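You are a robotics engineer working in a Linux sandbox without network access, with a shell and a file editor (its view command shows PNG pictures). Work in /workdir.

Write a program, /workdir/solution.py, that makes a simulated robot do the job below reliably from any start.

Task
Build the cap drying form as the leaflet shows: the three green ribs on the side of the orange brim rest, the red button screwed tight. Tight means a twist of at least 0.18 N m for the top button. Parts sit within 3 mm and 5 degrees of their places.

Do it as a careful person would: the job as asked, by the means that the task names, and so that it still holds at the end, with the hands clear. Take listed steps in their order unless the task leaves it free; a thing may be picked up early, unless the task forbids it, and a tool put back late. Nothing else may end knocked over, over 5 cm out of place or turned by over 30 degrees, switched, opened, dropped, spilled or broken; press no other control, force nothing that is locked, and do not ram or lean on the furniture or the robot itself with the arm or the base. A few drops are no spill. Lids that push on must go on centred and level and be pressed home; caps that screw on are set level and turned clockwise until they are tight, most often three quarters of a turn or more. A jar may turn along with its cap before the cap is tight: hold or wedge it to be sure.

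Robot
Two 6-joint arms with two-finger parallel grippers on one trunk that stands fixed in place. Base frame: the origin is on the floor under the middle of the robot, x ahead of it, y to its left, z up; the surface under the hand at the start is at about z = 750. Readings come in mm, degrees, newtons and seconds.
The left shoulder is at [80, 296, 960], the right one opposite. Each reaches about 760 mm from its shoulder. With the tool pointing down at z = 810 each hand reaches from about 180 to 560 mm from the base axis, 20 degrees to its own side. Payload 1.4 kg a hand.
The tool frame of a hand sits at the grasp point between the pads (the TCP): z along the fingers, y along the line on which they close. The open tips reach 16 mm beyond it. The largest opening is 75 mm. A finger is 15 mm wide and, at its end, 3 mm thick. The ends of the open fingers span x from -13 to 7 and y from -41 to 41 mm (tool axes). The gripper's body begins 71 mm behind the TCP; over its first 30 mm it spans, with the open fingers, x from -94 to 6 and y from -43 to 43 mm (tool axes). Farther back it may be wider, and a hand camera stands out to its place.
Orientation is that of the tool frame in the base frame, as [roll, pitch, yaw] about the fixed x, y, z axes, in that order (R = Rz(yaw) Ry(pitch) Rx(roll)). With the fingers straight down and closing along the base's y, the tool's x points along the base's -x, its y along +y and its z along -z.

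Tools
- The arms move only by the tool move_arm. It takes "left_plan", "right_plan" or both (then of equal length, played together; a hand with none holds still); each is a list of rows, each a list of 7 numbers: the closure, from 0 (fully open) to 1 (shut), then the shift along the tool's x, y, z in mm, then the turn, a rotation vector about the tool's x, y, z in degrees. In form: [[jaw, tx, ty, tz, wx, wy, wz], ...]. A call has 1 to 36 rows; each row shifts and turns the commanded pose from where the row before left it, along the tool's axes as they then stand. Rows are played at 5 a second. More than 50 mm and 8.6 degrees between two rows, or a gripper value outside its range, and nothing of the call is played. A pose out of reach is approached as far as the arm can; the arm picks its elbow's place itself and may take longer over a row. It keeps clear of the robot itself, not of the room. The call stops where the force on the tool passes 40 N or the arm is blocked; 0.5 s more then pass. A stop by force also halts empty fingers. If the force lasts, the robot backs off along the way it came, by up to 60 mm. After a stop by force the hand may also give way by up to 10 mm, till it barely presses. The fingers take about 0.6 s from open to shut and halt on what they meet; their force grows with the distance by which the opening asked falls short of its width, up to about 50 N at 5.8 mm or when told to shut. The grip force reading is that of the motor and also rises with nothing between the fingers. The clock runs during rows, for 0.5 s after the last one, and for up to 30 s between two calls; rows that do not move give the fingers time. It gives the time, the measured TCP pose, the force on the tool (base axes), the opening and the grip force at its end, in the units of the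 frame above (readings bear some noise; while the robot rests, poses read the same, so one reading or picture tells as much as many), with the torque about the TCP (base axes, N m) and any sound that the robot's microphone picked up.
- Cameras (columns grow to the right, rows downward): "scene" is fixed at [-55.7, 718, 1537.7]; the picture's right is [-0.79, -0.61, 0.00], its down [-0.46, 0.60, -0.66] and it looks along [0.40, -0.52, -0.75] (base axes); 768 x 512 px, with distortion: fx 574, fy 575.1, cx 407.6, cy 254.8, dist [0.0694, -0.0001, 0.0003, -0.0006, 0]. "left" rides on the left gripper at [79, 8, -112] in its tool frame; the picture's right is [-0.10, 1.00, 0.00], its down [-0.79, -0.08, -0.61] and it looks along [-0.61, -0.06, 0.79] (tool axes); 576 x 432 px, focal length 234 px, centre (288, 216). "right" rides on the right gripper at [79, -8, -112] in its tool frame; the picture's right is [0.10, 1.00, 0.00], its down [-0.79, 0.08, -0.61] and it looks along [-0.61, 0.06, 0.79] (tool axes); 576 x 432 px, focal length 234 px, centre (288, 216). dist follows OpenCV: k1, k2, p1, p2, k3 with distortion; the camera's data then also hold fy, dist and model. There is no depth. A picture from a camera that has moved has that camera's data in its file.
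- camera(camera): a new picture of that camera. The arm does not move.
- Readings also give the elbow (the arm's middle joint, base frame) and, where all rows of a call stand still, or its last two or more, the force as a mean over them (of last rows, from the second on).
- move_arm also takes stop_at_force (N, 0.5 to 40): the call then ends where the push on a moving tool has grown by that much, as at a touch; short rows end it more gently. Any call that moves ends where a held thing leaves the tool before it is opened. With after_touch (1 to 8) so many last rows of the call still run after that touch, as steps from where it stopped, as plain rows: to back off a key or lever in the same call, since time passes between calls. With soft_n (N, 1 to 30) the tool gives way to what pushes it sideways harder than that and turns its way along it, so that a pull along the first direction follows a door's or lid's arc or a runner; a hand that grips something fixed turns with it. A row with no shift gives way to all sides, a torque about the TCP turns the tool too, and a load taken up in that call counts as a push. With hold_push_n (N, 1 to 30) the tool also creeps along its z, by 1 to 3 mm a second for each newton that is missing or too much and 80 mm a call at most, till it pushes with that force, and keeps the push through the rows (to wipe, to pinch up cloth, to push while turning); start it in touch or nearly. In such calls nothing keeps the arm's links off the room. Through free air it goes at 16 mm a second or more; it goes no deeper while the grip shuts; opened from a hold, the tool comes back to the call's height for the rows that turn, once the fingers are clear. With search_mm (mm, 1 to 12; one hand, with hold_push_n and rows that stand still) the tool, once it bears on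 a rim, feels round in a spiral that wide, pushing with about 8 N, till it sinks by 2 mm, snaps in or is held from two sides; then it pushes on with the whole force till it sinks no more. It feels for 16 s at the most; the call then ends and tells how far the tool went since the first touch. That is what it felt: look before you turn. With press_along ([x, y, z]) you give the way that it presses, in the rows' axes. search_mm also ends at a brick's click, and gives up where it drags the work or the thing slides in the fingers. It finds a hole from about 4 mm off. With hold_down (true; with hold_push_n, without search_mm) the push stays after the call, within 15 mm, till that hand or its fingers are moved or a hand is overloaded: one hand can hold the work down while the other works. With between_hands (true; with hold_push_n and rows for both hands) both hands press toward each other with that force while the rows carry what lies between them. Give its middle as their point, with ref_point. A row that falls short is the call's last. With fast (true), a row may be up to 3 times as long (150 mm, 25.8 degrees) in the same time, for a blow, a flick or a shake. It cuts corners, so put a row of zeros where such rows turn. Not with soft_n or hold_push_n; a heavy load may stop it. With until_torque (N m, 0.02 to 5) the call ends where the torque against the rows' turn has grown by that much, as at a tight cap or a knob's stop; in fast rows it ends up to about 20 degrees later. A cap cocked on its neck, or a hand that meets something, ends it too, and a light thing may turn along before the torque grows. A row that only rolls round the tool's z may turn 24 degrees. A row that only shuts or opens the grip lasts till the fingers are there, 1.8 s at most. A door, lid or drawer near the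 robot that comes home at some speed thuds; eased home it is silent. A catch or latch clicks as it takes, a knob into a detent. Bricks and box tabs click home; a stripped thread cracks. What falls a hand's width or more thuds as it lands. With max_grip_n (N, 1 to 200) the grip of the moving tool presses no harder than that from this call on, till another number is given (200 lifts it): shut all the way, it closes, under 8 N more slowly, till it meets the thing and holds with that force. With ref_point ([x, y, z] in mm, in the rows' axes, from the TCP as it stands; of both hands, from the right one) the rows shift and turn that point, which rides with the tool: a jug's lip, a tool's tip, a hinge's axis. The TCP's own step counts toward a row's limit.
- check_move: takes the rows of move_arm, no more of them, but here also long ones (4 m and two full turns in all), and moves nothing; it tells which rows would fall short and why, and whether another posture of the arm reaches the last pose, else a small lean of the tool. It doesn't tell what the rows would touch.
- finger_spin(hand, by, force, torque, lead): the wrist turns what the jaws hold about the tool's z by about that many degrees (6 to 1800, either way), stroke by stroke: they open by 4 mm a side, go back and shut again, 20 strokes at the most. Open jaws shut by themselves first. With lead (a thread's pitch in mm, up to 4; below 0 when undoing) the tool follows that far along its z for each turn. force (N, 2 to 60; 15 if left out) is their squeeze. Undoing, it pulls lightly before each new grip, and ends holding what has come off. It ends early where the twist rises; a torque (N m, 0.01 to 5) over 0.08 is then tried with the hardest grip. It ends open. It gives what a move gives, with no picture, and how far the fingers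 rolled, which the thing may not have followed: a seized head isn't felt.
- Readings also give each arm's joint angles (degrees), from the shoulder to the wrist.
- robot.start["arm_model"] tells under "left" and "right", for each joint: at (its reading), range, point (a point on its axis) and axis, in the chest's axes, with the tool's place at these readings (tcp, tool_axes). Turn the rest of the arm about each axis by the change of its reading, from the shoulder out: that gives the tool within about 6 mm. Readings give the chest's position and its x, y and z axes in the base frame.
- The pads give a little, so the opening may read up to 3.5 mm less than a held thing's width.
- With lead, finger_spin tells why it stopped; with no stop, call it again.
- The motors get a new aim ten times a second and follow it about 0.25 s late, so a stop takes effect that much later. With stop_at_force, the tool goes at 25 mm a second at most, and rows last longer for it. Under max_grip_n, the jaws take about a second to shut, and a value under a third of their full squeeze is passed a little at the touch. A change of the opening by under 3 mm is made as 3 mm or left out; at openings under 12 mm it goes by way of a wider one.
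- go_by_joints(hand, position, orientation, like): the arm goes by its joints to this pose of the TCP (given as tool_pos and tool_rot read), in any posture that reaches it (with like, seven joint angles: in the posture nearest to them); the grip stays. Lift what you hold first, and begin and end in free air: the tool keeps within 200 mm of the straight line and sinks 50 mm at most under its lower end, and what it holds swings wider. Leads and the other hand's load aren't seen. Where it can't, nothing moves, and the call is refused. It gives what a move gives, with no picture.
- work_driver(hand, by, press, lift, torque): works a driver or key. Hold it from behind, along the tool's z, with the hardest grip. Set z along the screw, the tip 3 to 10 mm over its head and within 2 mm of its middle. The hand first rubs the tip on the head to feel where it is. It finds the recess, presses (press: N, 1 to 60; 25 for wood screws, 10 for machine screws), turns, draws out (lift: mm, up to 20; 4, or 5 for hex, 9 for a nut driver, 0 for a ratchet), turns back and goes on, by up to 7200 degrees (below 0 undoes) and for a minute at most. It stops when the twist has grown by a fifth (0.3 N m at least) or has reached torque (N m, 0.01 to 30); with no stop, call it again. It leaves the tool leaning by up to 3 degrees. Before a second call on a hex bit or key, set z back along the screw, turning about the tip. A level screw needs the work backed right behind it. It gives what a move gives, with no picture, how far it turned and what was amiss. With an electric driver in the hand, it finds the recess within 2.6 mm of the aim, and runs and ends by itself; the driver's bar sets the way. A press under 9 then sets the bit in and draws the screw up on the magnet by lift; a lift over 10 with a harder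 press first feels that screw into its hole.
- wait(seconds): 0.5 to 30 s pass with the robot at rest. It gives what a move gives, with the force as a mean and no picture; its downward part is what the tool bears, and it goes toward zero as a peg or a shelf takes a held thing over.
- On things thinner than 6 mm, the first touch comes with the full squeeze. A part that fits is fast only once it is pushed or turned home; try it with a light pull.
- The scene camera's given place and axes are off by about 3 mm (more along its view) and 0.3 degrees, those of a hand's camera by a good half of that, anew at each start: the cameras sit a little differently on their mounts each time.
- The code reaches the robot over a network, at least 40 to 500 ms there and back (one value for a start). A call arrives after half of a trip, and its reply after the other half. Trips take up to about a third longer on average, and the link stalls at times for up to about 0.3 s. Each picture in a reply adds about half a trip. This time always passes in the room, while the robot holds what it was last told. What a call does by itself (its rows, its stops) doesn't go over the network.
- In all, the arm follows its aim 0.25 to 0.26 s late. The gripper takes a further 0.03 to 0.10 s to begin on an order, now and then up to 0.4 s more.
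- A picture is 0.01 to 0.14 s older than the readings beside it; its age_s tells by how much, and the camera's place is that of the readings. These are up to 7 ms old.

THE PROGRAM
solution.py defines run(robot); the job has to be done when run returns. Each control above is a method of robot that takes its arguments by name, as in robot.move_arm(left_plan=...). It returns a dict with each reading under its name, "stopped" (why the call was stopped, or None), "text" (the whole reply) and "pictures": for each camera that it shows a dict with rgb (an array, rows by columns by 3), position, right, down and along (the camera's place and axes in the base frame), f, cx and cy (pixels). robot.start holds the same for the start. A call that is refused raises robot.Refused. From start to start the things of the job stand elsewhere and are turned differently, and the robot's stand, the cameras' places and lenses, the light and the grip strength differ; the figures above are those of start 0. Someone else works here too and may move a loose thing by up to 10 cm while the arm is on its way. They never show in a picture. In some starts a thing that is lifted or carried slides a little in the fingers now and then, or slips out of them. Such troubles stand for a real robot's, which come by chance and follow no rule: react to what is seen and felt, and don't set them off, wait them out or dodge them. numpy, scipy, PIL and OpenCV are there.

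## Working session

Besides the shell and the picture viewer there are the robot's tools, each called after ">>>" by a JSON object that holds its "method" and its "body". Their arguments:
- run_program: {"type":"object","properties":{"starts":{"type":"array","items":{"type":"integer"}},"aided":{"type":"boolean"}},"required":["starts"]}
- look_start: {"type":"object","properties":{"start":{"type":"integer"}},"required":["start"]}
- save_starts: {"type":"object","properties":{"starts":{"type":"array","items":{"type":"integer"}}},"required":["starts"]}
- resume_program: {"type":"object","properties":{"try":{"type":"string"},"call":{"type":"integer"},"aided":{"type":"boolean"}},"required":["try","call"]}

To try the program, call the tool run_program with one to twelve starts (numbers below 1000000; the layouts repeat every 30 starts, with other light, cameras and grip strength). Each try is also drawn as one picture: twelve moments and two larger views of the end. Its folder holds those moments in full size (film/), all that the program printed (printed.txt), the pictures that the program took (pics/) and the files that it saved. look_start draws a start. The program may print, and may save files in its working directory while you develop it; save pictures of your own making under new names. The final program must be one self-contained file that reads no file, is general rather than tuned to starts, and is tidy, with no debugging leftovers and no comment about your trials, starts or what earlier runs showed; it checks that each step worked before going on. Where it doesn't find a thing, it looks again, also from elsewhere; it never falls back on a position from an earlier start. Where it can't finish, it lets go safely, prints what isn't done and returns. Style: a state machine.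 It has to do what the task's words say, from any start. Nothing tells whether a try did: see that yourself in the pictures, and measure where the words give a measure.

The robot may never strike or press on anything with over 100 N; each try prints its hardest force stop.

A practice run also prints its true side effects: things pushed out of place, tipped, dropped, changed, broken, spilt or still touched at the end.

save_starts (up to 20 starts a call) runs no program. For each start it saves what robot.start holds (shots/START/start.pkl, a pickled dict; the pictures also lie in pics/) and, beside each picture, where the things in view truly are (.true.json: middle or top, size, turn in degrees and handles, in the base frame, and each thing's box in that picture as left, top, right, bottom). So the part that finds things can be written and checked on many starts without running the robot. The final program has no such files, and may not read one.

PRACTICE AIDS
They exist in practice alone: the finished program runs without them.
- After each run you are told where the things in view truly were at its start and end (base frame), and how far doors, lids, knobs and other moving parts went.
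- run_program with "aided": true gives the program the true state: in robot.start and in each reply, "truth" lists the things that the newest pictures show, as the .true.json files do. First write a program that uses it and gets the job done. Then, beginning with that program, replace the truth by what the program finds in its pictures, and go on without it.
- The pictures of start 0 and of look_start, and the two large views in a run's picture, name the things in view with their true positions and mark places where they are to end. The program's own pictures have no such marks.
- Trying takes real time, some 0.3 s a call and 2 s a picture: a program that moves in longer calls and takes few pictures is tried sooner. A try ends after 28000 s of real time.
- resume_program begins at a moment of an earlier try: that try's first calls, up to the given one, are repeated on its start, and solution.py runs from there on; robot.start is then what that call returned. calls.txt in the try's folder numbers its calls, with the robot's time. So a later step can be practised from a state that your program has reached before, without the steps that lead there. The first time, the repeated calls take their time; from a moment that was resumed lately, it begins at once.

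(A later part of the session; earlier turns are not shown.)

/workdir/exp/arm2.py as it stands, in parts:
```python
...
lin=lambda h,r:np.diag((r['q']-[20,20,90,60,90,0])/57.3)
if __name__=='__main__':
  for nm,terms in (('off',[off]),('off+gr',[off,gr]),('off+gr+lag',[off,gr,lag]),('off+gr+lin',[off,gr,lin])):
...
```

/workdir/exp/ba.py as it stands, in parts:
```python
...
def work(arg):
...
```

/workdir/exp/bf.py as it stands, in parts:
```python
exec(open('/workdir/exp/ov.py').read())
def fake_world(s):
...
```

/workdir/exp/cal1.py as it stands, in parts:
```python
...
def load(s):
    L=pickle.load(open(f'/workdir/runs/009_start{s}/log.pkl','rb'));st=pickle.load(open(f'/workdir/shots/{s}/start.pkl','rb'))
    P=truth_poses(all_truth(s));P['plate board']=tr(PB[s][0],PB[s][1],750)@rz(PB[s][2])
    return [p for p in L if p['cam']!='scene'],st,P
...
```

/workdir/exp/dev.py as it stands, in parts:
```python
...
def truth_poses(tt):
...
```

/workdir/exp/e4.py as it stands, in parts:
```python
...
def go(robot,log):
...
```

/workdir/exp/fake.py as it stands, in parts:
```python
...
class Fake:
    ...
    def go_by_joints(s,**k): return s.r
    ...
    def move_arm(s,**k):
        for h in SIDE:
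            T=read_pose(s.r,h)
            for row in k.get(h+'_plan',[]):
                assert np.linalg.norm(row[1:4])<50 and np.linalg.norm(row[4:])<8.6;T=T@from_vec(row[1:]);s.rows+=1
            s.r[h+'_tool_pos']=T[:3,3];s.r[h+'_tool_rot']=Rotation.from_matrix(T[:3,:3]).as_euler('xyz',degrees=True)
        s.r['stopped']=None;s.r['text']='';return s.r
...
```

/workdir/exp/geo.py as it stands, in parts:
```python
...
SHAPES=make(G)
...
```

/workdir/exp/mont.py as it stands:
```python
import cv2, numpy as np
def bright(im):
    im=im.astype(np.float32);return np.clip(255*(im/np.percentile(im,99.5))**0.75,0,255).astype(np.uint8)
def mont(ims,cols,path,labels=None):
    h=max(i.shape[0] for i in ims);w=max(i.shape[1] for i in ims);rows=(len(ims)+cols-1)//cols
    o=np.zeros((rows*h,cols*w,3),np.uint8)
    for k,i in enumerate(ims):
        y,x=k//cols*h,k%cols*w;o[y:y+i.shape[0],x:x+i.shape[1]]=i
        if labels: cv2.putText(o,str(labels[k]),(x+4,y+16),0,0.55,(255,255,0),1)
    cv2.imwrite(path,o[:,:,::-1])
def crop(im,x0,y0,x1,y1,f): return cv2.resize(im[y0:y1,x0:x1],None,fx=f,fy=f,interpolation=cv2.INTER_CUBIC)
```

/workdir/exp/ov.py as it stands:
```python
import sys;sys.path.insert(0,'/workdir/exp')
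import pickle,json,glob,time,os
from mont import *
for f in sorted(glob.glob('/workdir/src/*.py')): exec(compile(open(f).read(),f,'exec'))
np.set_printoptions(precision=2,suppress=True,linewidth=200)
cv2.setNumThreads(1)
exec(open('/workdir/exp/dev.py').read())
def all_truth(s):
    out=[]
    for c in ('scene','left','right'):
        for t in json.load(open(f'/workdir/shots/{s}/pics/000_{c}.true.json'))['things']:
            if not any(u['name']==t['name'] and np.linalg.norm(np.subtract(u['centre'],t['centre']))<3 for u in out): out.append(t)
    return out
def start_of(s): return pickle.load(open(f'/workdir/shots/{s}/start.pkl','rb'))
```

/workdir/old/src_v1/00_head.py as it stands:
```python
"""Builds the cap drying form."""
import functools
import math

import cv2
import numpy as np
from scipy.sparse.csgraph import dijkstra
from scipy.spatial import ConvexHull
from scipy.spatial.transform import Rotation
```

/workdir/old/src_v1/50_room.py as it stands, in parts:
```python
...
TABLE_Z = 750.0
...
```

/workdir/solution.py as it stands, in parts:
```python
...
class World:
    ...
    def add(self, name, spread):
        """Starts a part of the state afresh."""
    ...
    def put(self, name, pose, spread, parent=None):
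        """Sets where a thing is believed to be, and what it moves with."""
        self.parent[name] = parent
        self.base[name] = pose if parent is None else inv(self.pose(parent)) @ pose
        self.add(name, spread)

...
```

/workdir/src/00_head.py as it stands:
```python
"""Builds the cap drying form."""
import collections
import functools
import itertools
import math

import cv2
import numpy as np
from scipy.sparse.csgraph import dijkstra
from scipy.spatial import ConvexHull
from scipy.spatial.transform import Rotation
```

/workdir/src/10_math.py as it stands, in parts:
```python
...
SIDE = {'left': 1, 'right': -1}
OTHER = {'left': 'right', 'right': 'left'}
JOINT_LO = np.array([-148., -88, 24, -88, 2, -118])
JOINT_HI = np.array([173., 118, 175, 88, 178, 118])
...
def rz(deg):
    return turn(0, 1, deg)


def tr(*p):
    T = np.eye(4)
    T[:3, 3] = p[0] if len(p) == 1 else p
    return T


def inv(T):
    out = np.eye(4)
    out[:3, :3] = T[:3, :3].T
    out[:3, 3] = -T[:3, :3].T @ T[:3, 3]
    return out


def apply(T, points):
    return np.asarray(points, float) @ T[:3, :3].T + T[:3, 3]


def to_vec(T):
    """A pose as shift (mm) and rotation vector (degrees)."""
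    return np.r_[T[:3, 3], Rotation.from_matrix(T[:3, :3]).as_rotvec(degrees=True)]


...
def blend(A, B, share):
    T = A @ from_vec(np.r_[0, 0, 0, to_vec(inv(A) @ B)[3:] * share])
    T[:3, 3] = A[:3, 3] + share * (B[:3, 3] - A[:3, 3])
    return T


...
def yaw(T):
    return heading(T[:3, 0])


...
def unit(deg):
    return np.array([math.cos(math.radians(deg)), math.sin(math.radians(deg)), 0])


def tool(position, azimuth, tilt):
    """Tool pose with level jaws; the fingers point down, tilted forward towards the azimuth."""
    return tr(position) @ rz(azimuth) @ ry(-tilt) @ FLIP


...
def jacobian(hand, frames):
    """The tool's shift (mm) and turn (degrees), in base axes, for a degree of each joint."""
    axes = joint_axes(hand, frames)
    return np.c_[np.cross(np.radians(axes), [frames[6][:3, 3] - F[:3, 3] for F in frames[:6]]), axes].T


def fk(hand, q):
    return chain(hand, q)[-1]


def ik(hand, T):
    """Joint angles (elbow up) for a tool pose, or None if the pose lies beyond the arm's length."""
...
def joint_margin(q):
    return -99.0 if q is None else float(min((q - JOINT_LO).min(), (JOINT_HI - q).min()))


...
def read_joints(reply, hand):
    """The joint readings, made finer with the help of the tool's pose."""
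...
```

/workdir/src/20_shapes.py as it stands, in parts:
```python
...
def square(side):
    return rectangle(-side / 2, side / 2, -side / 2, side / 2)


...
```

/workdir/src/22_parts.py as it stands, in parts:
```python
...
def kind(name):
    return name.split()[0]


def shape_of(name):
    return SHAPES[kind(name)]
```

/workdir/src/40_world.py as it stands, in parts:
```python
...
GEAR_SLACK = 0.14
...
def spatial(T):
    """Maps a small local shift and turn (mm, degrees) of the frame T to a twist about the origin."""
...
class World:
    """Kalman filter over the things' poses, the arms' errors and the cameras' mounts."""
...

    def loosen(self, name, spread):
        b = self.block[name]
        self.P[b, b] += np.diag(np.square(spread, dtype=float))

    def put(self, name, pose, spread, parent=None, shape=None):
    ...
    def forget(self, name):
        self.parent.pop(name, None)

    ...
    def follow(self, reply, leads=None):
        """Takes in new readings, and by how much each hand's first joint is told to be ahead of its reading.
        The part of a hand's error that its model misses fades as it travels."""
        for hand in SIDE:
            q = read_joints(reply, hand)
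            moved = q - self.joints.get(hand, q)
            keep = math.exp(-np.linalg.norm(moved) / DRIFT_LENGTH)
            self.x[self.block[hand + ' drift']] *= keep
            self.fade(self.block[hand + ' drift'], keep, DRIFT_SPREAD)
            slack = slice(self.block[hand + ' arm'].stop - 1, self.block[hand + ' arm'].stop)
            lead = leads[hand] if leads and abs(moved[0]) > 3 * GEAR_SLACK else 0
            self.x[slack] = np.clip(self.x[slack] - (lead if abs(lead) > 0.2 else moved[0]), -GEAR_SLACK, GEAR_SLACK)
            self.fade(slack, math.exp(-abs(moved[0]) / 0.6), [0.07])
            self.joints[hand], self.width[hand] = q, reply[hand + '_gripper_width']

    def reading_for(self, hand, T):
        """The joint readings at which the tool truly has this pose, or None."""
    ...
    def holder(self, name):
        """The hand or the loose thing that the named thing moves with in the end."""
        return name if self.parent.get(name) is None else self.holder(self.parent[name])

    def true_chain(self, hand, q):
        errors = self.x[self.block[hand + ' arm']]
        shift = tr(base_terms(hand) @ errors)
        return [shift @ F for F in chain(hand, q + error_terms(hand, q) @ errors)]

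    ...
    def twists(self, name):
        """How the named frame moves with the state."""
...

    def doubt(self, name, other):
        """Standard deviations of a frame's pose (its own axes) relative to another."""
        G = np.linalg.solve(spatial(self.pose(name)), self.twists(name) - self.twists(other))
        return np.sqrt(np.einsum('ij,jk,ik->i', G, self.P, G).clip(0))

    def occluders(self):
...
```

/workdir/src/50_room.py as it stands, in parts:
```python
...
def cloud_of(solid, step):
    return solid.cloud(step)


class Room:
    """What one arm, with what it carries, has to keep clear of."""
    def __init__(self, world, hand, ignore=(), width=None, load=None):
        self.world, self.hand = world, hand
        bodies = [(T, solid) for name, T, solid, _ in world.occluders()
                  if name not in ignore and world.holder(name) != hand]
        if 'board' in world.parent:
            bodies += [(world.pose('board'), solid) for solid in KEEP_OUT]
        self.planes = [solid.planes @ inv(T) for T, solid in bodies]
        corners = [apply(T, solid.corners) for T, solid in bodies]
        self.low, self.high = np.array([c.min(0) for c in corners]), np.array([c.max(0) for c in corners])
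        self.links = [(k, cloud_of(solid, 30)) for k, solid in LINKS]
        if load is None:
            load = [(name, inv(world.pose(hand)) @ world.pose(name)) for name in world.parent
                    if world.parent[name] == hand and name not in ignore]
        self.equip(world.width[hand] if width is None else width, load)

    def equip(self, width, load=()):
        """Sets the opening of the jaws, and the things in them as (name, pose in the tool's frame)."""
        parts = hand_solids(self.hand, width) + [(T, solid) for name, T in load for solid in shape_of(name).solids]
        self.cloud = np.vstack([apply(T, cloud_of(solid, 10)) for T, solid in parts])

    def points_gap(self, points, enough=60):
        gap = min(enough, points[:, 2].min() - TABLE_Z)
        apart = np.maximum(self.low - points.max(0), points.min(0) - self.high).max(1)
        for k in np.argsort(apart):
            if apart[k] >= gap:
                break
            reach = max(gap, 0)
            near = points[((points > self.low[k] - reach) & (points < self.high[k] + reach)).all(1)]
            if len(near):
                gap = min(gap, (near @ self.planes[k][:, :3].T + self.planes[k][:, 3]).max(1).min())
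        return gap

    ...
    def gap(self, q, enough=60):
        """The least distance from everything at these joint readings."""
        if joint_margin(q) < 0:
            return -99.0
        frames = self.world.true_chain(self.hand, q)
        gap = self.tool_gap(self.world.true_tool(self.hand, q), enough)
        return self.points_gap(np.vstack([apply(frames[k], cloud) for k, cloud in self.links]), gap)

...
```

```bash
cd /workdir; export OMP_NUM_THREADS=1 OPENBLAS_NUM_THREADS=1; cat > exp/t6.py <<'E'
exec(open('/workdir/exp/ov.py').read())
for s in (4,):
    L=pickle.load(open(f'/workdir/runs/008_start{s}/log.pkl','rb'))['log']
    L=L[:L.index(None)]
    q0=None
    for h,c,r in L[2:32]:
        q=read_joints(r,h);a=ik(h,c)
        if q0 is None: q0=q
        print(round(a[0]-q0[0],2),q-q0,a-q)
E
python3 exp/t6.py
```

```text
-0.49 [0. 0. 0. 0. 0. 0.] [-0.49 -0.7  -0.72 -0.95 -0.7  -0.39]
-0.24 [-0.04 -0.1   0.01 -0.2  -0.04  0.12] [-0.2  -0.35 -0.48 -0.5  -0.41 -0.26]
0.01 [ 0.01 -0.05 -0.01 -0.16 -0.06  0.1 ] [-0.   -0.15 -0.21 -0.28 -0.14  0.01]
0.26 [ 0.24 -0.01 -0.   -0.19  0.06  0.11] [ 0.02  0.06  0.03 -0.   -0.01  0.26]
0.51 [ 0.14  0.06  0.35 -0.19 -0.01  0.32] [ 0.37  0.24 -0.07  0.25  0.3   0.29]
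0.76 [ 0.37 -0.    0.38 -0.1   0.16  0.33] [0.39 0.55 0.15 0.41 0.39 0.53]
1.01 [ 0.6   0.14  0.6  -0.03  0.26  0.8 ] [0.41 0.66 0.19 0.58 0.54 0.31]
1.26 [0.9  0.71 0.69 0.28 0.69 1.1 ] [0.36 0.34 0.35 0.53 0.36 0.26]
1.51 [1.13 1.   0.91 0.69 0.71 1.13] [0.38 0.3  0.38 0.36 0.59 0.48]
1.76 [1.55 1.06 1.29 0.81 1.26 1.54] [0.21 0.49 0.25 0.5  0.29 0.32]
2.01 [1.76 1.14 1.36 1.2  1.5  1.82] [0.25 0.65 0.43 0.35 0.3  0.29]
2.26 [1.94 1.47 1.59 1.42 1.77 2.12] [0.32 0.57 0.44 0.38 0.28 0.24]
2.51 [1.99 1.63 1.97 1.77 1.67 2.1 ] [0.52 0.66 0.31 0.28 0.63 0.51]
2.76 [2.45 1.72 2.4  1.78 2.17 2.54] [0.31 0.82 0.14 0.52 0.38 0.33]
3.01 [2.55 2.2  2.7  2.2  2.3  2.81] [0.46 0.59 0.08 0.36 0.5  0.3 ]
2.76 [2.59 2.19 2.7  2.17 2.29 2.83] [ 0.17  0.36 -0.17  0.13  0.26  0.03]
2.51 [2.43 2.12 2.71 2.09 2.26 2.8 ] [ 0.08  0.18 -0.43 -0.03  0.04 -0.19]
2.26 [2.27 2.12 2.66 2.07 2.08 2.73] [-0.01 -0.08 -0.62 -0.27 -0.03 -0.37]
2.01 [2.22 2.16 2.32 2.13 2.1  2.42] [-0.21 -0.36 -0.54 -0.58 -0.3  -0.31]
1.76 [1.97 2.1  2.28 1.66 2.08 2.41] [-0.21 -0.56 -0.75 -0.36 -0.53 -0.55]
1.51 [1.7  2.15 1.67 1.57 1.77 2.1 ] [-0.19 -0.85 -0.39 -0.51 -0.47 -0.49]
1.26 [1.36 2.   1.58 1.37 1.5  1.71] [-0.1  -0.96 -0.55 -0.56 -0.45 -0.35]
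1.01 [1.26 1.68 1.42 1.23 1.37 1.44] [-0.25 -0.89 -0.63 -0.67 -0.57 -0.33]
0.76 [1.11 1.49 1.19 0.98 1.26 1.2 ] [-0.35 -0.94 -0.66 -0.68 -0.71 -0.34]
0.51 [0.7  1.28 0.6  0.81 0.57 0.84] [-0.19 -0.98 -0.32 -0.75 -0.27 -0.23]
0.26 [0.54 1.   0.61 0.52 0.56 0.82] [-0.28 -0.96 -0.57 -0.72 -0.51 -0.46]
0.01 [ 0.38  0.88 -0.01  0.48  0.27  0.54] [-0.37 -1.08 -0.2  -0.92 -0.47 -0.43]
-0.24 [-0.03  0.61 -0.09  0.03 -0.    0.14] [-0.21 -1.06 -0.37 -0.73 -0.45 -0.28]
-0.49 [-0.31  0.2  -0.3  -0.09 -0.25 -0.19] [-0.18 -0.9  -0.41 -0.85 -0.45 -0.2 ]
-0.49 [-0.31  0.19 -0.34 -0.13 -0.25 -0.18] [-0.18 -0.89 -0.37 -0.82 -0.45 -0.2 ]
```

```bash
cd /workdir; cat > src/60_arms.py <<'E'

# ---------------------------------------------------------------- moving the arms

# Friction lets a joint stand off its aim by this much either way (degrees), give or take the scatter.
PLAY, SCATTER = np.array([0.33, 0.8, 0.45, 0.55, 0.48, 0.36]), 0.12
MAX_OPENING = 75.0
PARKED = {hand: ik(hand, tool([250, 430 * side, 1050], 30 * side, 30)) for hand, side in SIDE.items()}
JOINT_SETS = [list(joints) for n in range(1, 7) for joints in itertools.combinations(range(6), n)]


class Trouble(Exception):
    """A step didn't work."""


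class Arm:
    """One arm. Keeps track of its aim, and of how far friction and weight hold each joint off that aim."""

    def __init__(self, robot, world, hand):
        self.robot, self.world, self.hand, self.reply = robot, world, hand, robot.start
        self.opening = MAX_OPENING
        self.aim, self.taken, self.bias = self.joints, np.zeros(6), np.zeros(6)

    @property
    def joints(self):
        return self.world.joints[self.hand]

    @property
    def pose(self):
        return self.world.pose(self.hand)

    def take_in(self, reply):
        self.reply = reply
        self.world.follow(reply, {self.hand: self.aim[0] - reply[self.hand + '_joint angles'][0]})

    def anchor(self):
        """Makes the present pose the arm's aim. For free air only."""
        T = fk(self.hand, self.joints)
        try:
            reply = self.robot.go_by_joints(hand=self.hand, position=T[:3, 3].tolist(), orientation=Rotation.from_matrix(
                T[:3, :3]).as_euler('xyz', degrees=True).tolist())
        except self.robot.Refused:
            return
        self.aim = self.joints
        self.take_in(reply)

    def send(self, aims, **options):
        """Plays joint aims as rows. Returns why they were cut short, or None."""
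        rows = [self.aim]
        for aim in aims:
            last = rows[-1]
            step = to_vec(inv(fk(self.hand, last)) @ fk(self.hand, aim))
            n = int(max(np.linalg.norm(step[:3]) / 46, np.linalg.norm(step[3:]) / 8)) + 1
            rows += [last + (aim - last) * k / n for k in range(1, n + 1)]
        for first in range(0, len(rows) - 1, 36):
            part = rows[first:first + 37]
            poses = [fk(self.hand, q) for q in part]
            plan = [[1 - self.opening / MAX_OPENING] + to_vec(inv(A) @ B).tolist() for A, B in zip(poses, poses[1:])]
            try:
                reply = self.robot.move_arm(**{self.hand + '_plan': plan}, **options)
            except self.robot.Refused as refusal:
                raise Trouble(f'a move was refused: {refusal}')
            for step in np.diff(part, axis=0):
                self.taken = np.clip(self.taken + step, -PLAY, PLAY)
            self.aim = part[-1]
            self.take_in(reply)
            if reply['stopped'] or 'out of reach' in reply['text']:
                self.aim, self.taken = self.joints, np.zeros(6)
                return reply['stopped'] or 'out of reach'
        return None

    def aims_for(self, path, take_up=True):
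        """Aims that lead the joints through these readings against their friction."""
        aims, last, taken = [], self.joints, self.taken
        for q in path:
            needed = np.where(np.abs(q - last) > 0.02, np.sign(q - last) * PLAY, taken)
            if take_up and (needed != taken).any():
                aims.append(last + self.bias + needed)
            aims.append(q + self.bias + needed)
            last, taken = q, needed
        return aims

    def guide(self, path, take_up=True, trust=0.5, **options):
        """Follows these readings. By the share trust, what the joints then miss is put down to weight."""
        stop = self.send(self.aims_for(path, take_up), **options)
        if stop:
            raise Trouble(f'the {self.hand} arm was stopped: {stop}')
        self.bias = np.clip(self.bias + trust * (self.aim - self.joints - self.taken - self.bias), -2.5, 2.5)

    def line(self, goal, step=8.0, start=None):
        """Readings along the straight way to this true pose of the tool."""
        start = self.pose if start is None else start
        move = to_vec(inv(start) @ goal)
        n = int(max(np.linalg.norm(move[:3]), 3 * np.linalg.norm(move[3:])) / step) + 1
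        path = [self.world.reading_for(self.hand, blend(start, goal, k / n)) for k in range(1, n + 1)]
        if min(map(joint_margin, path)) < 0.5:
            raise Trouble(f'a pose is beyond the reach of the {self.hand} arm')
        return path

    def slide(self, goal, step=8.0, **options):
        self.guide(self.line(goal, step), **options)

    def correction(self, goal, point, weights):
        """The joint moves that bring a point of the tool nearest to where the goal wants it, seeing that every joint
        that moves adds some scatter; None if it is best to stay. The weights are for shifts and turns in base axes."""
        frames = self.world.true_chain(self.hand, self.joints)
        J = jacobian(self.hand, frames[:6] + [self.pose @ tr(point)]) * np.array(weights)[:, None]
        miss = np.r_[apply(goal, point) - apply(self.pose, point), to_vec(goal @ inv(self.pose))[3:]] * weights
        least, best = miss @ miss, None
        for joints in JOINT_SETS:
            move = np.linalg.solve(J[:, joints].T @ J[:, joints] + 0.05 * np.eye(len(joints)), J[:, joints].T @ miss)
            left = ((miss - J[:, joints] @ move) ** 2).sum() + SCATTER ** 2 * (J[:, joints] ** 2).sum()
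            if left < least:
                least, best = left, np.zeros(6)
                best[joints] = move
        return best

    def creep(self, goal, point=(0, 0, 0), weights=(1, 1, 1, 1, 1, 1), tries=3):
        """Closes in on a near pose of the tool in a few small moves."""
        for _ in range(tries):
            move = self.correction(goal, point, weights)
            if move is None:
                break
            self.nudge(move)

    def nudge(self, move):
        """Turns some of the joints a little, and leaves the aims of the others alone."""
        moving = move != 0
        aims = [np.where(moving, aim, self.aim) for aim in self.aims_for([self.joints + move])]
        stop = self.send(aims)
        if stop:
            raise Trouble(f'the {self.hand} arm was stopped: {stop}')
        self.bias = np.clip(self.bias + 0.5 * moving * (self.aim - self.joints - self.taken - self.bias), -2.5, 2.5)

    def travel(self, goal, room=None):
        """Goes to these joint readings through free room, the more slowly the nearer it is to anything."""
        room = room or Room(self.world, self.hand)
        path = room.path(self.joints, goal)
        if path is None:
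            raise Trouble(f'no free way for the {self.hand} arm')
        rows, last = [], fk(self.hand, self.joints)
        for q, ahead in zip(path, path[1:]):
            step, pace = to_vec(inv(last) @ fk(self.hand, ahead)), np.clip(room.gap(q) / 60, 0.25, 1)
            if max(np.linalg.norm(step[:3]) / 38, np.linalg.norm(step[3:]) / 7) > pace:
                last = fk(self.hand, q)
                rows.append(q)
        self.guide(rows + [goal], take_up=False, trust=0.8)

    def travel_to(self, T, room=None):
        q = self.world.reading_for(self.hand, T)
        if joint_margin(q) < 0.5:
            raise Trouble(f'a pose is beyond the reach of the {self.hand} arm')
        self.travel(q, room)

    def park(self):
        if np.abs(self.joints - PARKED[self.hand]).max() > 4:
            self.travel(PARKED[self.hand])

    def jaws(self, opening, **options):
        """Opens or shuts the jaws where the arm stands. Returns the opening then read."""
        self.opening = float(np.clip(opening, 0, MAX_OPENING))
        self.send([self.aim] * 2, **options)
        return self.world.width[self.hand]

E
python3 - <<'E'
p='/workdir/src/40_world.py';s=open(p).read()
s=s.replace("lead = leads[hand] if leads and abs(moved[0]) > 3 * GEAR_SLACK else 0","lead = (leads or {}).get(hand, 0) if abs(moved[0]) > 3 * GEAR_SLACK else 0")
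s=s.replace('''    def loosen(self, name, spread):
        b = self.block[name]
        self.P[b, b] += np.diag(np.square(spread, dtype=float))
''','''    def loosen(self, name, spread, frame=None):
        """Adds doubt about where a thing is: in its own axes, or about the origin and in the axes of a frame."""
        A = np.eye(6) if frame is None else np.linalg.solve(spatial(self.pose(name)), spatial(frame))
        self.P[self.block[name], self.block[name]] += A @ np.diag(np.square(spread, dtype=float)) @ A.T
''')
s=s.replace('''    def doubt(self, name, other):
        """Standard deviations of a frame's pose (its own axes) relative to another."""
        G = np.linalg.solve(spatial(self.pose(name)), self.twists(name) - self.twists(other))
        return np.sqrt(np.einsum('ij,jk,ik->i', G, self.P, G).clip(0))
''','''    def doubt(self, name, other, frame):
        """The covariance of a thing's pose relative to another, about the origin and in the axes of a frame."""
        G = np.linalg.solve(spatial(frame), self.twists(name) - self.twists(other))
        return G @ self.P @ G.T
''')
open(p,'w').write(s)
p='/workdir/src/50_room.py';s=open(p).read()
s=s.replace('''        self.planes = [solid''','''        self.floor = TABLE_Z + (0 if 'foot' in world.parent and 'board' in world.parent else STUD_TOP)
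        self.planes = [solid''').replace("points[:, 2].min() - TABLE_Z)","points[:, 2].min() - self.floor)")
open(p,'w').write(s)
E
```

```text
(no output)
```

```bash
cd /workdir; cat > src/65_plans.py <<'E'

# ---------------------------------------------------------------- choosing hands and grasps

GRIP_WIDTH = {'foot': 12.0, 'sleeve': 27.8, 'brim': 29.4, 'collar': 32.0, 'plate': 29.2, 'green': 5.9, 'yellow': 5.9,
              'disc': 51.8, 'button': 27.6}
TIP_FLOOR = {'sleeve': 20.0, 'brim': 3.7, 'plate': PLATE_THICKNESS}
SLOTS = [tr(0, 0, PLATE_THICKNESS) @ rz(45 * k) for k in range(8)]
RIB_WAYS_IN = [tr(30, 0, 30), tr(10, 0, 70)]
RELAY_COST = 60.0

# grasp: the tool in the part's frame; seat: the part's place on its parent; way_in: where it is brought to first,
# from the seat; lift: how far over the seat it has to be let go.
Move = collections.namedtuple('Move', 'cost name hand grasp parent seat way_in lift')


def is_rib(name):
    return kind(name) in ('green', 'yellow')


def wide_open(name):
    return min(GRIP_WIDTH[kind(name)] + (20 if is_rib(name) else 30), MAX_OPENING)


def rise(name):
    """How far over its grasp the open hand waits."""
    return 62 if is_rib(name) else 45


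def grasps(name):
    """(cost, tool pose in the part's frame), leaving out those that a turn of the part's own symmetry gives."""
    if is_rib(name):
        return [(abs(tilt - 10) / 30 + z / 12 - 5, tool([x, 0, z], azimuth, tilt))
                for azimuth in (0, 180) for tilt in range(-20, 41, 10) for x, z in ((56, 60), (50, 74))]
    return [(0.0, tool([-4, 0, TIP_FLOOR.get(name, 0) + 2.5 + unit(tilt) @ [16, 7, 0]], 0, tilt))
            for tilt in (12, 20, 28, 36, 42, 48, 54, 62)]


def symmetries(name):
    return [rz(angle) for angle in range(0, 360, 360 if is_rib(name) else 90 if name in ('brim', 'plate') else 20)]


def strain(room, T, need=3.5):
    """How awkward a tool pose is for the arm; infinite if it can't be taken with this much room to spare."""
    if joint_margin(ik(room.hand, T)) < -4:
        return math.inf
    q = room.world.reading_for(room.hand, T)
    margin = joint_margin(q)
    if margin < 5 or q[2] < 33 or abs(q[4] - 90) > 70:
        return math.inf
    gap = room.gap(q, 25)
    return math.inf if gap < need else 3 * need / gap + 10 / margin + 15 / (q[2] - 26) + ((q[4] - 90) / 60) ** 2


def total_strain(room, poses):
    total = 0.0
    for T, need in poses:
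        total += strain(room, T, need)
        if total == math.inf:
            break
    return total


def pick_strain(room, name, T):
    return total_strain(room, [(tr(0, 0, 3) @ T, 3.5), (tr(0, 0, rise(name)) @ T, 8)])


def empty_room(world, hand, width, ignore=()):
    """The room round an empty hand while the other one is out of the way."""
    return Room(world, hand, ignore=(OTHER[hand], *ignore), width=width, load=[])


def lowest_lift(room, T, top):
    """How near to the tool pose T the hand can come down along the post."""
    lift = top
    while lift > 0 and strain(room, tr(0, 0, max(lift - 7, 0) + 3) @ T) < math.inf:
        lift = max(lift - 7, 0)
    return lift


def plan_stacking(world, name, height, hands=SIDE):
    """The best way to bring a part onto the post, with its underside at this height in the end; or None."""
    foot, source, moves = world.pose('foot'), world.pose(name), []
    stack = ['foot'] + [part for part in world.parent if world.holder(part) == 'foot']
    around = empty_room(world, 'left', 0, stack + [name])
    body = np.vstack([cloud_of(solid, 10) for solid in shape_of(name).solids])
    way_in, entry = STUD_TOP + 24 - height, max(SHOULDER - height, 0)
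    for hand in hands:
        picking, placing = empty_room(world, hand, wide_open(name)), empty_room(world, hand, GRIP_WIDTH[name], [name])
        picking.floor = min(BOARD_Z, source[2, 3])
        for _, grasp in grasps(name):
            cost, turn_ = min(((pick_strain(picking, name, source @ S @ grasp), S) for S in symmetries(name)),
                              key=lambda option: option[0])
            for S in symmetries(name) if cost < math.inf else []:
                seat = tr(0, 0, height) @ S @ inv(turn_)
                T = foot @ seat @ turn_ @ grasp
                more = total_strain(placing, [(tr(0, 0, way_in) @ T, 8), (tr(0, 0, entry + 3) @ T, 3.5)])
                if more < math.inf and around.points_gap(apply(foot @ seat, body)) > 10:
                    moves.append(Move(cost + more, name, hand, turn_ @ grasp, 'foot', seat, tr(0, 0, way_in), entry))
    best = None
    for move in sorted(moves, key=lambda move: move.cost):
        if best is None or move.cost < best.cost:
            room = empty_room(world, move.hand, GRIP_WIDTH[name], [name])
            lift = lowest_lift(room, foot @ move.seat @ move.grasp, move.lift)
            if best is None or move.cost + lift / 12 < best.cost:
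                best = move._replace(cost=move.cost + lift / 12, lift=lift)
    return best


class RibPlanner:
    """Which rib goes into which slot, and how. A slot that no grasp reaches directly is served by way of another."""

    def __init__(self, world, name):
        self.world, self.name, self.grasps = world, name, grasps(name)
        self.open_rooms = {hand: empty_room(world, hand, wide_open(name)) for hand in SIDE}

    def picks(self, T):
        """The cost of taking a rib at this pose, for each hand and grasp."""
        return np.array([[cost + pick_strain(self.open_rooms[hand], self.name, T @ grasp) for cost, grasp in self.grasps]
                         for hand in SIDE])

    def places(self, slot, filled):
        """The cost of setting a rib into a slot between the filled ones, for each hand, grasp and way in."""
        plate = self.world.pose('plate')
        costs = []
        for hand in SIDE:
            room = empty_room(self.world, hand, 16)
            room.add([(plate @ SLOTS[k], SHAPES['green'].solids[0]) for k in filled if k != slot])
            for _, grasp in self.grasps:
                seated = strain(room, plate @ SLOTS[slot] @ grasp)
                costs.append([seated + (seated < math.inf and strain(room, plate @ SLOTS[slot] @ way @ grasp, 8))
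                              for way in RIB_WAYS_IN])
        return np.reshape(costs, (len(SIDE), len(self.grasps), -1))

    def move(self, name, picks, slot, places):
        costs = picks[..., None] + places
        hand, grasp, way = np.unravel_index(costs.argmin(), costs.shape)
        return Move(costs.min(), name, list(SIDE)[hand], self.grasps[grasp][1], 'plate', SLOTS[slot], RIB_WAYS_IN[way], 0)

    def next_move(self, ribs, targets, free):
        """The first move of the best way to fill the target slots with these ribs; or None."""
        picks = [self.picks(self.world.pose(name)) for name in ribs]
        crowded = [self.places(slot, targets) for slot in targets]
        direct = [[self.move(name, pick, slot, places) for slot, places in zip(targets, crowded)]
                  for name, pick in zip(ribs, picks)]
        costs = np.array([[min(move.cost, RELAY_COST) for move in row] for row in direct])
        bonus = [[2 * RELAY_COST * (self.world.parent[name] == 'plate')] for name in ribs]
        pairs = sorted(zip(*linear_sum_assignment(costs - bonus)),
                       key=lambda pair: (self.world.parent[ribs[pair[0]]] != 'plate', -costs[pair]))
        for i, j in pairs:
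            if costs[i, j] < RELAY_COST:
                return direct[i][j]
            last, relays = self.places(targets[j], []), []
            for slot in set(free) - {targets[j]}:
                first = self.move(ribs[i], picks[i], slot, self.places(slot, []))
                if first.cost < math.inf:
                    onward = (self.picks(self.world.pose('plate') @ SLOTS[slot])[..., None] + last).min()
                    relays.append(first._replace(cost=first.cost + onward))
            best = min(relays, key=lambda move: move.cost, default=None)
            if best and best.cost < math.inf:
                return best
        return None

E
python3 - <<'E'
p='/workdir/src/50_room.py';s=open(p).read()
s=s.replace('''        self.planes = [solid.planes @ inv(T) for T, solid in bodies]
        corners = [apply(T, solid.corners) for T, solid in bodies]
        self.low, self.high = np.array([c.min(0) for c in corners]), np.array([c.max(0) for c in corners])
''','''        self.planes, self.low, self.high = [], np.zeros((0, 3)), np.zeros((0, 3))
        self.add(bodies)
''')
s=s.replace('''    def equip(''','''    def add(self, bodies):
        for T, solid in bodies:
            corners = apply(T, solid.corners)
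            self.planes.append(solid.planes @ inv(T))
            self.low, self.high = np.vstack([self.low, corners.min(0)]), np.vstack([self.high, corners.max(0)])

    def equip(''')
open(p,'w').write(s)
p='/workdir/src/00_head.py';s=open(p).read()
s=s.replace('from scipy.sparse','from scipy.optimize import linear_sum_assignment\nfrom scipy.sparse')
open(p,'w').write(s)
E
cat > exp/bf.py <<'E'
exec(open('/workdir/exp/ov.py').read())
def fake_world(s):
    st=start_of(s);w=World(st);P=truth_poses(all_truth(s))
    for h in SIDE: w.joints[h]=PARKED[h];w.x[w.block[h+' arm']]=0
    for n,T in P.items(): w.put(n,T,[1]*6)
    return w,P
DX,DY,XMIN=map(float,sys.argv[1:4])
def one(s):
    w,P=fake_world(s);B=P['board'];t0=time.time()
    p=apply(B,[-DY,DX,0]);p[0]=max(p[0],XMIN);F=tr(p)@rz(yaw(P['foot']));w.put('foot',F,[1]*6)
    line=f"{s} {p[0]:.0f},{p[1]:.0f} "
    def tilt(g): return round(math.degrees(math.acos(-g[2,2])))
    for n in('sleeve','brim','collar','plate'):
        m=plan_stacking(w,n,SEAT_HEIGHT[n])
        if m is None: line+=n+' NONE ';w.put(n,F@tr(0,0,SEAT_HEIGHT[n]),[1]*6,'foot');continue
        w.put(n,F@m.seat,[1]*6,'foot');line+=f"{n[0]}:{m.hand[0]}{tilt(m.grasp)}/{m.lift:.0f} "
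    d=yaw(w.pose('brim'))-yaw(w.pose('plate'));g=[round((d+a)/45)%8 for a in(-45,0,45)];at={};line+=f"dir{yaw(w.pose('brim')):.0f} "
    for col,tg in(('green',g),('yellow',[k for k in range(8) if k not in g])):
        for it in range(12):
            ribs=[n for n in RIBS if kind(n)==col and at.get(n) not in tg];targets=[k for k in tg if k not in at.values()]
            for n in RIBS:
                if kind(n)==col and at.get(n) in tg and at.get('relay')==n: ribs.append(n)
            if not ribs: break
            m=RibPlanner(w,ribs[0]).next_move(ribs,targets,[k for k in range(8) if k not in at.values()])
            if m is None: line+='NONE ';break
            k=[i for i in range(8) if SLOTS[i] is m.seat][0];at[m.name]=k;w.put(m.name,w.pose('plate')@m.seat,[1]*6,'plate');line+=f"{m.hand[0]}{m.name[-1]}>{k}:{m.cost:.0f} "
        line+='| '
    for n,h in(('disc',SHOULDER),('button',SHOULDER+10)):
        m=plan_stacking(w,n,h)
        if m is None: line+=n+' NONE ';continue
        w.put(n,F@m.seat,[1]*6,'foot');line+=f"{n[0]}:{m.hand[0]}{tilt(m.grasp)} "
    return line+f"{time.time()-t0:.0f}s"
if __name__=='__main__':
    from multiprocessing import Pool
    with Pool(2) as pool: print('\n'.join(pool.map(one,[int(a) for a in sys.argv[4:]] or range(30),1)))
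E
export OMP_NUM_THREADS=1 OPENBLAS_NUM_THREADS=1; time python3 exp/bf.py -120 215 300 0 1 2 3 5 9
```

```text
0 300,249 s:r54/74 b:l48/45 c:l54/23 p:l48/0 dir15 l3>3:7 l2>1:7 l1>2:7 | l4>7:13 l1>4:15 l2>0:7 NONE | d:l36 b:l20 6s
1 340,45 s:r48/81 b:l42/59 c:r36/44 p:l48/0 dir106 r2>0:13 l2>7:8 r3>0:16 l3>6:8 l1>5:9 | r4>1:15 r1>2:17 r3>3:21 r2>0:7 NONE | d:r48 b:r42 9s
2 415,61 sleeve NONE b:l48/45 c:r54/23 p:l48/0 dir91 r2>6:14 l2>5:7 r3>6:16 l3>4:8 l1>3:11 | r1>0:18 r3>6:8 r2>7:7 NONE | d:r42 b:r54 5s
3 300,95 s:r54/74 b:l42/59 c:l54/23 p:l48/0 dir119 r2>0:13 l2>6:8 r3>0:14 l3>7:8 l1>5:7 | r5>2:8 l3>4:9 l2>3:8 r4>0:7 r1>1:7 | d:r48 b:r48 8s
5 375,269 s:l20/109 b:l42/59 c:l54/23 p:l48/0 dir-154 l2>4:13 l2>5:8 l3>7:15 l1>4:15 l1>6:8 | l5>1:9 l4>3:8 l1>0:8 l2>4:7 l3>2:7 | d:l48 b:l48 6s
9 390,45 s:r48/81 b:l48/45 collar NONE p:l48/0 dir81 r2>6:14 l2>5:7 r3>7:15 l3>4:9 l1>3:11 | r1>0:15 r3>6:8 r2>7:7 NONE | d:r42 b:r36 6s
real	0m24.120s
user	0m40.488s
sys	0m0.133s
```

```bash
cd /workdir; export OMP_NUM_THREADS=1 OPENBLAS_NUM_THREADS=1; cat > exp/t7.py <<'E'
import sys;sys.argv=['x','-120','215','300'];__name__='x';exec(open('/workdir/exp/bf.py').read())
def why(room,T):
    q=room.world.reading_for(room.hand,T)
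    if q is None: return 'far'
    if joint_margin(q)<5: return 'J%d'%np.minimum(q-JOINT_LO,JOINT_HI-q).argmin()
    if q[2]<33: return 'far'
    if abs(q[4]-90)>70: return 'sw'
    return '%.0f'%room.gap(q,25)
w,P=fake_world(1);F=tr(340,45,750)@rz(16);w.put('foot',F,[1]*6);w.put('plate',F@tr(0,0,104),[1]*6,'foot');w.forget('brim')
for k,n in zip((1,2,3),RIBS): w.put(n,w.pose('plate')@SLOTS[k],[1]*6,'plate')
for h in SIDE:
    room=empty_room(w,h,16)
    for k in (4,5,6,7,0):
        print(h,16+45*k,' '.join(why(room,w.pose('plate')@SLOTS[k]@g)+'/'+why(room,w.pose('plate')@SLOTS[k]@RIB_WAYS_IN[0]@g) for c,g in grasps('green')[::2]))
room=empty_room(w,'left',26)
for n in RIBS[3:]: print(n,' '.join(why(room,w.pose(n)@g)+'/'+why(room,tr(0,0,62)@w.pose(n)@g) for c,g in grasps('green')[:14:2]))
w,P=fake_world(2);room=empty_room(w,'right',58)
for c,g in grasps('sleeve'): print(' '.join(why(room,tr(0,0,3)@tr(P['sleeve'][:3,3])@rz(a)@g) for a in range(-100,120,20)))
E
python3 exp/t7.py
```

```text
left 196 20/25 18/25 14/25 9/25 J5/25 J5/J5 J5/J5 -3/6 -2/12 -2/22 1/25 5/25 9/25 14/25
left 241 J3/J3 24/J3 25/25 25/25 19/25 12/25 3/21 -2/6 -1/12 5/23 6/J5 J5/J3 J5/J3 J3/J3
left 286 far/far far/far J3/far 25/25 19/25 12/25 3/21 J5/J5 J5/J5 J5/J5 J5/J5 J5/far far/far far/far
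left 331 far/far far/far J3/far 25/25 19/25 12/25 3/21 J5/J5 J5/J5 J5/J5 J5/J5 J5/far far/far far/far
left 16 J3/far J3/far 14/J3 9/25 5/25 1/25 -2/21 J5/J5 J5/J5 J5/J5 J5/J5 J5/J5 J5/far J3/far
right 196 J5/J5 J5/J5 J5/J5 J5/J5 J5/J5 J5/J5 J3/J3 J3/J3 J3/J3 -2/22 1/25 5/25 9/25 14/25
right 241 J5/J5 J5/J5 J5/J5 J5/J5 J5/J5 J5/J5 far/J5 far/J3 J3/J3 5/23 6/25 15/25 23/25 25/25
right 286 25/25 25/25 25/25 J5/J5 J5/J3 J3/J3 J3/J3 J3/J3 J3/J3 5/23 6/25 15/25 23/25 25/25
right 331 far/far J3/far J3/far 25/J3 19/25 12/25 3/21 -2/6 -0/12 5/J3 J3/J3 J3/far J3/far far/far
right 16 far/far far/far far/far far/far 5/far 1/25 -2/25 J5/J5 J5/J5 J5/far J5/far far/far far/far far/far
yellow 1 far/far far/far far/far far/far far/far 10/far 10/24
yellow 2 far/far far/far far/far far/far far/far 8/far 7/24
yellow 3 far/far far/far far/far far/far far/far far/far 7/24
yellow 4 far/far far/far far/far far/far far/far far/far J2/far
yellow 5 far/far far/far far/far far/far far/far far/far far/far
far -3 1 8 15 15 7 -3 -3 0 -2
far -3 -1 5 11 13 -1 -3 -1 1 -1
far far -3 -0 -2 3 -2 -2 -3 1 far
far J2 -3 -3 -2 -3 -2 -3 -3 2 J2
far far -3 -3 -3 -2 -3 -2 -3 3 far
far far -3 -3 -2 -3 -2 -2 -2 3 far
far far -3 -3 -2 -3 -3 -3 -3 -5 far
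far far -6 -6 -3 -6 -3 -2 -3 -10 far
```

```bash
cd /workdir; export OMP_NUM_THREADS=1 OPENBLAS_NUM_THREADS=1; python3 - <<'E'
p='/workdir/src/65_plans.py';s=open(p).read()
s=s.replace("RIB_WAYS_IN = [tr(30, 0, 30), tr(10, 0, 70)]","RIB_WAYS_IN = [tr(14, 0, 36), tr(8, 0, 22)]")
s=s.replace("(20 if is_rib(name) else 30)","(22 if is_rib(name) else 30)").replace("return 62 if is_rib(name) else 45","return 42 if is_rib(name) else 38")
s=s.replace("@ way @ grasp, 8))\n                              for way in RIB_WAYS_IN])","@ way @ grasp, 6) + 2 * k)\n                              for k, way in enumerate(RIB_WAYS_IN)])")
s=s.replace("STUD_TOP + 24 - height","STUD_TOP + 18 - height")
open(p,'w').write(s)
p='/workdir/exp/bf.py';s=open(p).read()
s=s.replace("p[0]=max(p[0],XMIN)","p[0]=max(p[0],300,60+math.sqrt(max(XMIN**2-(300-p[1])**2,0)))")
s=s.replace('line+=f"{m.hand[0]}{m.name[-1]}>{k}:{m.cost:.0f} "','line+=f"{m.hand[0]}{m.cost:.0f} "')
open(p,'w').write(s)
E
time python3 exp/bf.py -125 235 320
```

```text
0 378,269 s:l54/74 b:l48/45 c:l54/23 p:l48/0 dir15 l7 l7 l7 | l13 l16 l7 NONE | d:l28 b:l20 6s
1 335,65 s:r48/81 b:l42/59 c:r36/44 p:l48/0 dir106 r13 l8 r16 l9 l10 | r13 r16 r20 NONE | d:r20 b:r48 8s
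2 410,81 sleeve NONE b:l48/45 c:r54/23 p:l48/0 dir91 r14 l8 r15 l10 l11 | r17 r23 r9 NONE | d:r42 b:r54 5s
3 321,115 s:r54/74 b:l42/59 c:l54/23 p:l48/0 dir119 r13 l8 l14 r16 l9 | l9 l10 l8 r8 r8 | d:r48 b:r48 9s
4 335,115 s:r48/81 b:l48/45 collar NONE p:l48/0 dir47 l10 l9 l8 | r14 r17 l11 r8 NONE | d:r48 b:r42 5s
5 380,289 s:l20/109 b:l42/59 c:l54/23 p:l48/0 dir-154 l13 l13 l8 l16 l9 | l10 l8 l8 l8 l8 | d:l48 b:l48 5s
6 300,65 s:l54/74 b:l42/59 collar NONE p:l48/0 dir180 r13 l17 l10 r8 | r13 r12 r11 r10 r8 | d:r48 b:r48 7s
7 335,65 s:l54/74 b:l48/45 c:r20/58 p:l48/0 dir70 r13 l8 l10 l10 | r15 r10 r8 r8 r8 | d:r48 b:r48 6s
8 369,216 s:l54/74 b:l42/59 c:l54/23 p:l48/0 dir174 l13 l9 l15 l9 r8 | l9 r9 l8 l8 l8 | d:l48 b:l48 6s
9 385,65 s:r48/81 b:l48/45 collar NONE p:l48/0 dir81 r14 l9 r14 l7 l10 | r16 r21 r9 NONE | d:r42 b:r36 6s
10 369,215 s:l54/74 b:l48/45 c:l48/30 p:l48/0 dir-123 l13 l14 l8 l7 | l9 l8 l8 l8 NONE | d:l42 button NONE 6s
11 349,162 sleeve NONE b:l20/73 c:l54/23 p:l48/0 dir55 l9 l8 l8 | r15 r17 r9 l9 NONE | d:l36 b:r48 4s
12 379,269 s:l54/74 b:l20/73 c:l48/30 p:l48/0 dir1 l7 l7 l7 | r15 l17 l7 NONE | d:l28 b:l48 6s
13 378,263 s:l54/74 b:l48/45 c:l54/23 p:l48/0 dir2 l8 l7 l7 | r14 l17 l8 NONE | d:l42 button NONE 5s
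14 321,115 s:l54/74 b:l20/73 c:r42/44 p:l48/0 dir-179 r13 l14 l8 r9 | r17 l16 l19 l9 NONE | d:r48 b:l28 7s
15 369,215 s:l54/74 b:l48/45 c:l54/23 p:l48/0 dir38 l8 l7 l7 | r15 l8 l8 NONE | d:l48 b:l28 5s
16 335,65 s:l54/74 b:l48/45 c:r48/30 p:l48/0 dir-12 r10 r13 l9 l9 | r14 r17 r17 r24 NONE | d:r42 b:r20 7s
17 369,215 s:l28/102 b:l48/45 c:l48/30 p:l48/0 dir7 l8 l7 l7 | r14 l17 l8 NONE | d:l54 button NONE 5s
18 378,266 s:l54/74 b:l48/45 c:l48/30 p:l48/0 dir112 l13 l9 l7 l7 | l16 l8 l8 l7 NONE | d:l42 b:l54 6s
19 329,126 sleeve NONE b:l20/73 c:l54/23 p:l48/0 dir167 r13 l13 l8 l14 l9 | l11 r10 l9 l9 r8 | d:r48 b:r42 6s
20 350,75 s:r54/74 b:l48/45 c:r36/44 p:l48/0 dir12 r13 l9 l9 l9 | r14 r9 r8 NONE | d:r36 b:r48 7s
21 335,65 s:r48/81 b:l48/45 c:r48/30 p:l48/0 dir60 r13 l8 l10 l10 | r14 r15 r16 NONE | d:r42 b:r48 7s
22 321,115 s:r54/74 b:r48/45 c:l54/23 p:l48/0 dir70 r13 l8 l8 l7 | r14 l9 l8 r8 NONE | d:r36 b:r42 8s
23 379,277 s:l54/74 b:l48/45 c:l36/44 p:l48/0 dir10 l7 l7 l7 | l13 l16 l7 NONE | d:l12 b:l42 5s
24 335,65 sleeve NONE b:l48/45 c:r48/30 p:l48/0 dir17 r13 l9 l10 l9 | r13 r22 r9 r8 NONE | d:r42 b:r48 7s
25 344,123 s:r54/74 b:l48/45 c:l54/23 p:l48/0 dir99 r13 l8 r15 l10 l8 | r14 l15 l10 r9 r8 | d:r48 b:r42 8s
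26 370,221 s:l54/74 b:l48/45 c:l28/51 p:l48/0 dir-17 l7 l7 l7 | r14 r21 l11 l8 NONE | d:l48 b:l42 7s
27 321,115 s:r54/74 b:r48/45 c:l54/23 p:l48/0 dir102 r13 l8 l15 l16 l10 | r9 l8 r8 l9 r8 | d:r48 b:r48 8s
28 321,115 s:l48/81 b:r48/45 c:l54/23 p:l48/0 dir22 l8 l8 l7 | r14 l8 r8 NONE | d:l48 b:r36 8s
29 321,115 s:l54/74 brim NONE c:r54/23 p:l48/0 dir-100 r8 l8 l7 | l16 r18 l9 l9 NONE | d:r42 b:r36 7s
real	1m38.505s
user	3m10.395s
sys	0m0.200s
```

```bash
cd /workdir; export OMP_NUM_THREADS=1 OPENBLAS_NUM_THREADS=1; cat > exp/t7.py <<'E'
import sys;sys.argv=['x','-120','215','300'];__name__='x';exec(open('/workdir/exp/bf.py').read())
for s,(x,y) in ((0,(378,269)),(3,(321,115)),(1,(335,65)),(2,(410,81))):
  w,P=fake_world(s);w.forget('brim');print('form',x,y,'  tilts -20..40 outward|inward; per hand: place(crowded) ; repick(alone)')
  for a in range(0,360,30):
    F=tr(x,y,750)@rz(a);w.put('foot',F,[1]*6);w.put('plate',F@tr(0,0,104),[1]*6,'foot');pl=RibPlanner(w,'green 1')
    c=np.isfinite(pl.places(0,range(8))).any(2);w.put('green 1',w.pose('plate')@SLOTS[0],[1]*6,'plate');r=np.isfinite(RibPlanner(w,'green 1').picks(w.pose('plate')@SLOTS[0]));w.put('green 1',P['green 1'],[1]*6)
    f=lambda v:'|'.join(''.join('.123'[int(p)+2*int(q)] for p,q in half.reshape(-1,2)) for half in v.reshape(2,-1))
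    print(f'{a:3d} L',f(c[0]),' ',f(r[0]),'  R',f(c[1]),' ',f(r[1]))
  print('   picks',*[f(np.isfinite(pl.picks(w.pose(n)))[0]) for n in RIBS[3:]],'R',*[f(np.isfinite(pl.picks(w.pose(n)))[1]) for n in RIBS[3::4]])
E
python3 exp/t7.py
```

```text
form 378 269   tilts -20..40 outward|inward; per hand: place(crowded) ; repick(alone)
  0 L ..333..|.......   ...3332|.......   R .......|.......   .......|.......
 30 L ..333..|.......   ..13332|.......   R .......|.......   .......|.......
 60 L .1333..|.......   ..33332|22.....   R .......|.......   .......|.......
 90 L 33333..|....33.   3333332|223331.   R .......|.......   .......|.......
120 L 333....|....333   333....|.233333   R .......|.......   .......|.......
150 L .......|....333   .......|..33333   R .......|.......   .......|.......
180 L .......|....333   .......|..33333   R .......|.......   .......|.......
210 L .......|....333   .......|..33333   R .......|.......   .......|.......
240 L 33333..|....333   33331..|.233333   R .......|......3   .......|......1
270 L 33333..|....3..   1333332|22331..   R .......|.......   .......|.......
300 L ..333..|.......   ..33332|.......   R .......|.......   .......|.......
330 L ..333..|.......   ..13332|.......   R .......|.......   .......|.......
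   picks .33333.|.2..... .333332|....... .333332|....... ..33332|....... ...3332|....... R .......|....333 .......|..33333
form 321 115   tilts -20..40 outward|inward; per hand: place(crowded) ; repick(alone)
  0 L ..333..|.......   ..13332|.......   R .......|.......   ......2|.......
 30 L .1333..|.......   ..33332|22.....   R .......|.......   .....32|.......
 60 L 33333..|....33.   3333332|223331.   R .......|.......   .....32|.......
 90 L 333....|....333   333....|.233333   R .......|.......   .....12|.......
120 L .......|....333   .......|..33333   R .......|.......   ......2|.......
150 L .......|....333   .......|..33333   R .......|.......   .......|.......
180 L .......|....333   .......|..33333   R 331....|....333   31.....|....133
210 L 33333..|....333   33331..|.233333   R .......|....333   .......|...1333
240 L 33333..|....3..   1333332|22331..   R .......|....333   .......|...1333
270 L ..333..|.......   ..33332|.......   R .......|....333   .......|...1333
300 L ..333..|.......   ..13332|.......   R 33.....|....333   31.....|.....33
330 L ..333..|.......   ...3332|.......   R .......|.......   .......|.......
   picks ...333.|....... ...3332|....... ....332|....... ....332|....... .....32|....... R .......|.333333 3333...|2333333
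form 335 65   tilts -20..40 outward|inward; per hand: place(crowded) ; repick(alone)
  0 L ...33..|.......   ...3332|.......   R ....1..|.......   .....32|.......
 30 L ..333..|.......   ..13332|223....   R .......|.......   .....32|.......
 60 L 33333..|....333   333331.|2233331   R .......|.......   .....32|.......
 90 L 33.....|....333   33.....|..33333   R .......|.......   .....32|.......
120 L .......|....333   .......|..33333   R ....1..|.......   .....32|2......
150 L .......|....333   .......|..33333   R .......|.......   .......|.......
180 L .......|....333   .......|..33333   R 31.....|....333   31.....|...1333
210 L 33333..|....333   33331..|.233333   R .......|....333   .......|...3333
240 L .3333..|.......   ..33332|2231...   R .......|....333   .......|...3333
270 L ..133..|.......   ...3332|.......   R .......|....333   .......|...3333
300 L ...33..|.......   ...3332|.......   R 331....|....333   31.....|....133
330 L ...33..|.......   ...3332|.......   R .......|.......   .......|.......
   picks ......3|....... ......2|....... ......2|....... .......|....... .......|....... R 3331...|.333333 333333.|2333333
form 410 81   tilts -20..40 outward|inward; per hand: place(crowded) ; repick(alone)
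  0 L ....3..|.......   ....332|.......   R .......|.......   ......2|.......
 30 L ...33..|.......   ....332|2......   R .......|.......   ......2|.......
 60 L .1333..|.......   ...111.|..1....   R .......|.......   ......2|.......
 90 L 333....|....333   333....|..13333   R .......|.......   ......2|.......
120 L .......|....333   .......|..13333   R .......|.......   .......|.......
150 L .......|....333   .......|..13333   R .......|.......   .......|.......
180 L .......|....333   .......|..13333   R .......|....333   .......|....133
210 L 3333...|....333   333....|..13333   R .......|....333   .......|....333
240 L ..133..|.......   ...111.|2.1....   R .......|....333   .......|....333
270 L ...33..|.......   ....332|.......   R .......|....333   .......|....133
300 L ....3..|.......   ....332|.......   R .......|.......   .......|.......
330 L ....3..|.......   ....332|.......   R .......|.......   .......|.......
   picks .......|....... ......2|....... .......|....... .......|....... .......|....... R 333....|...1333 33331..|.133333
```

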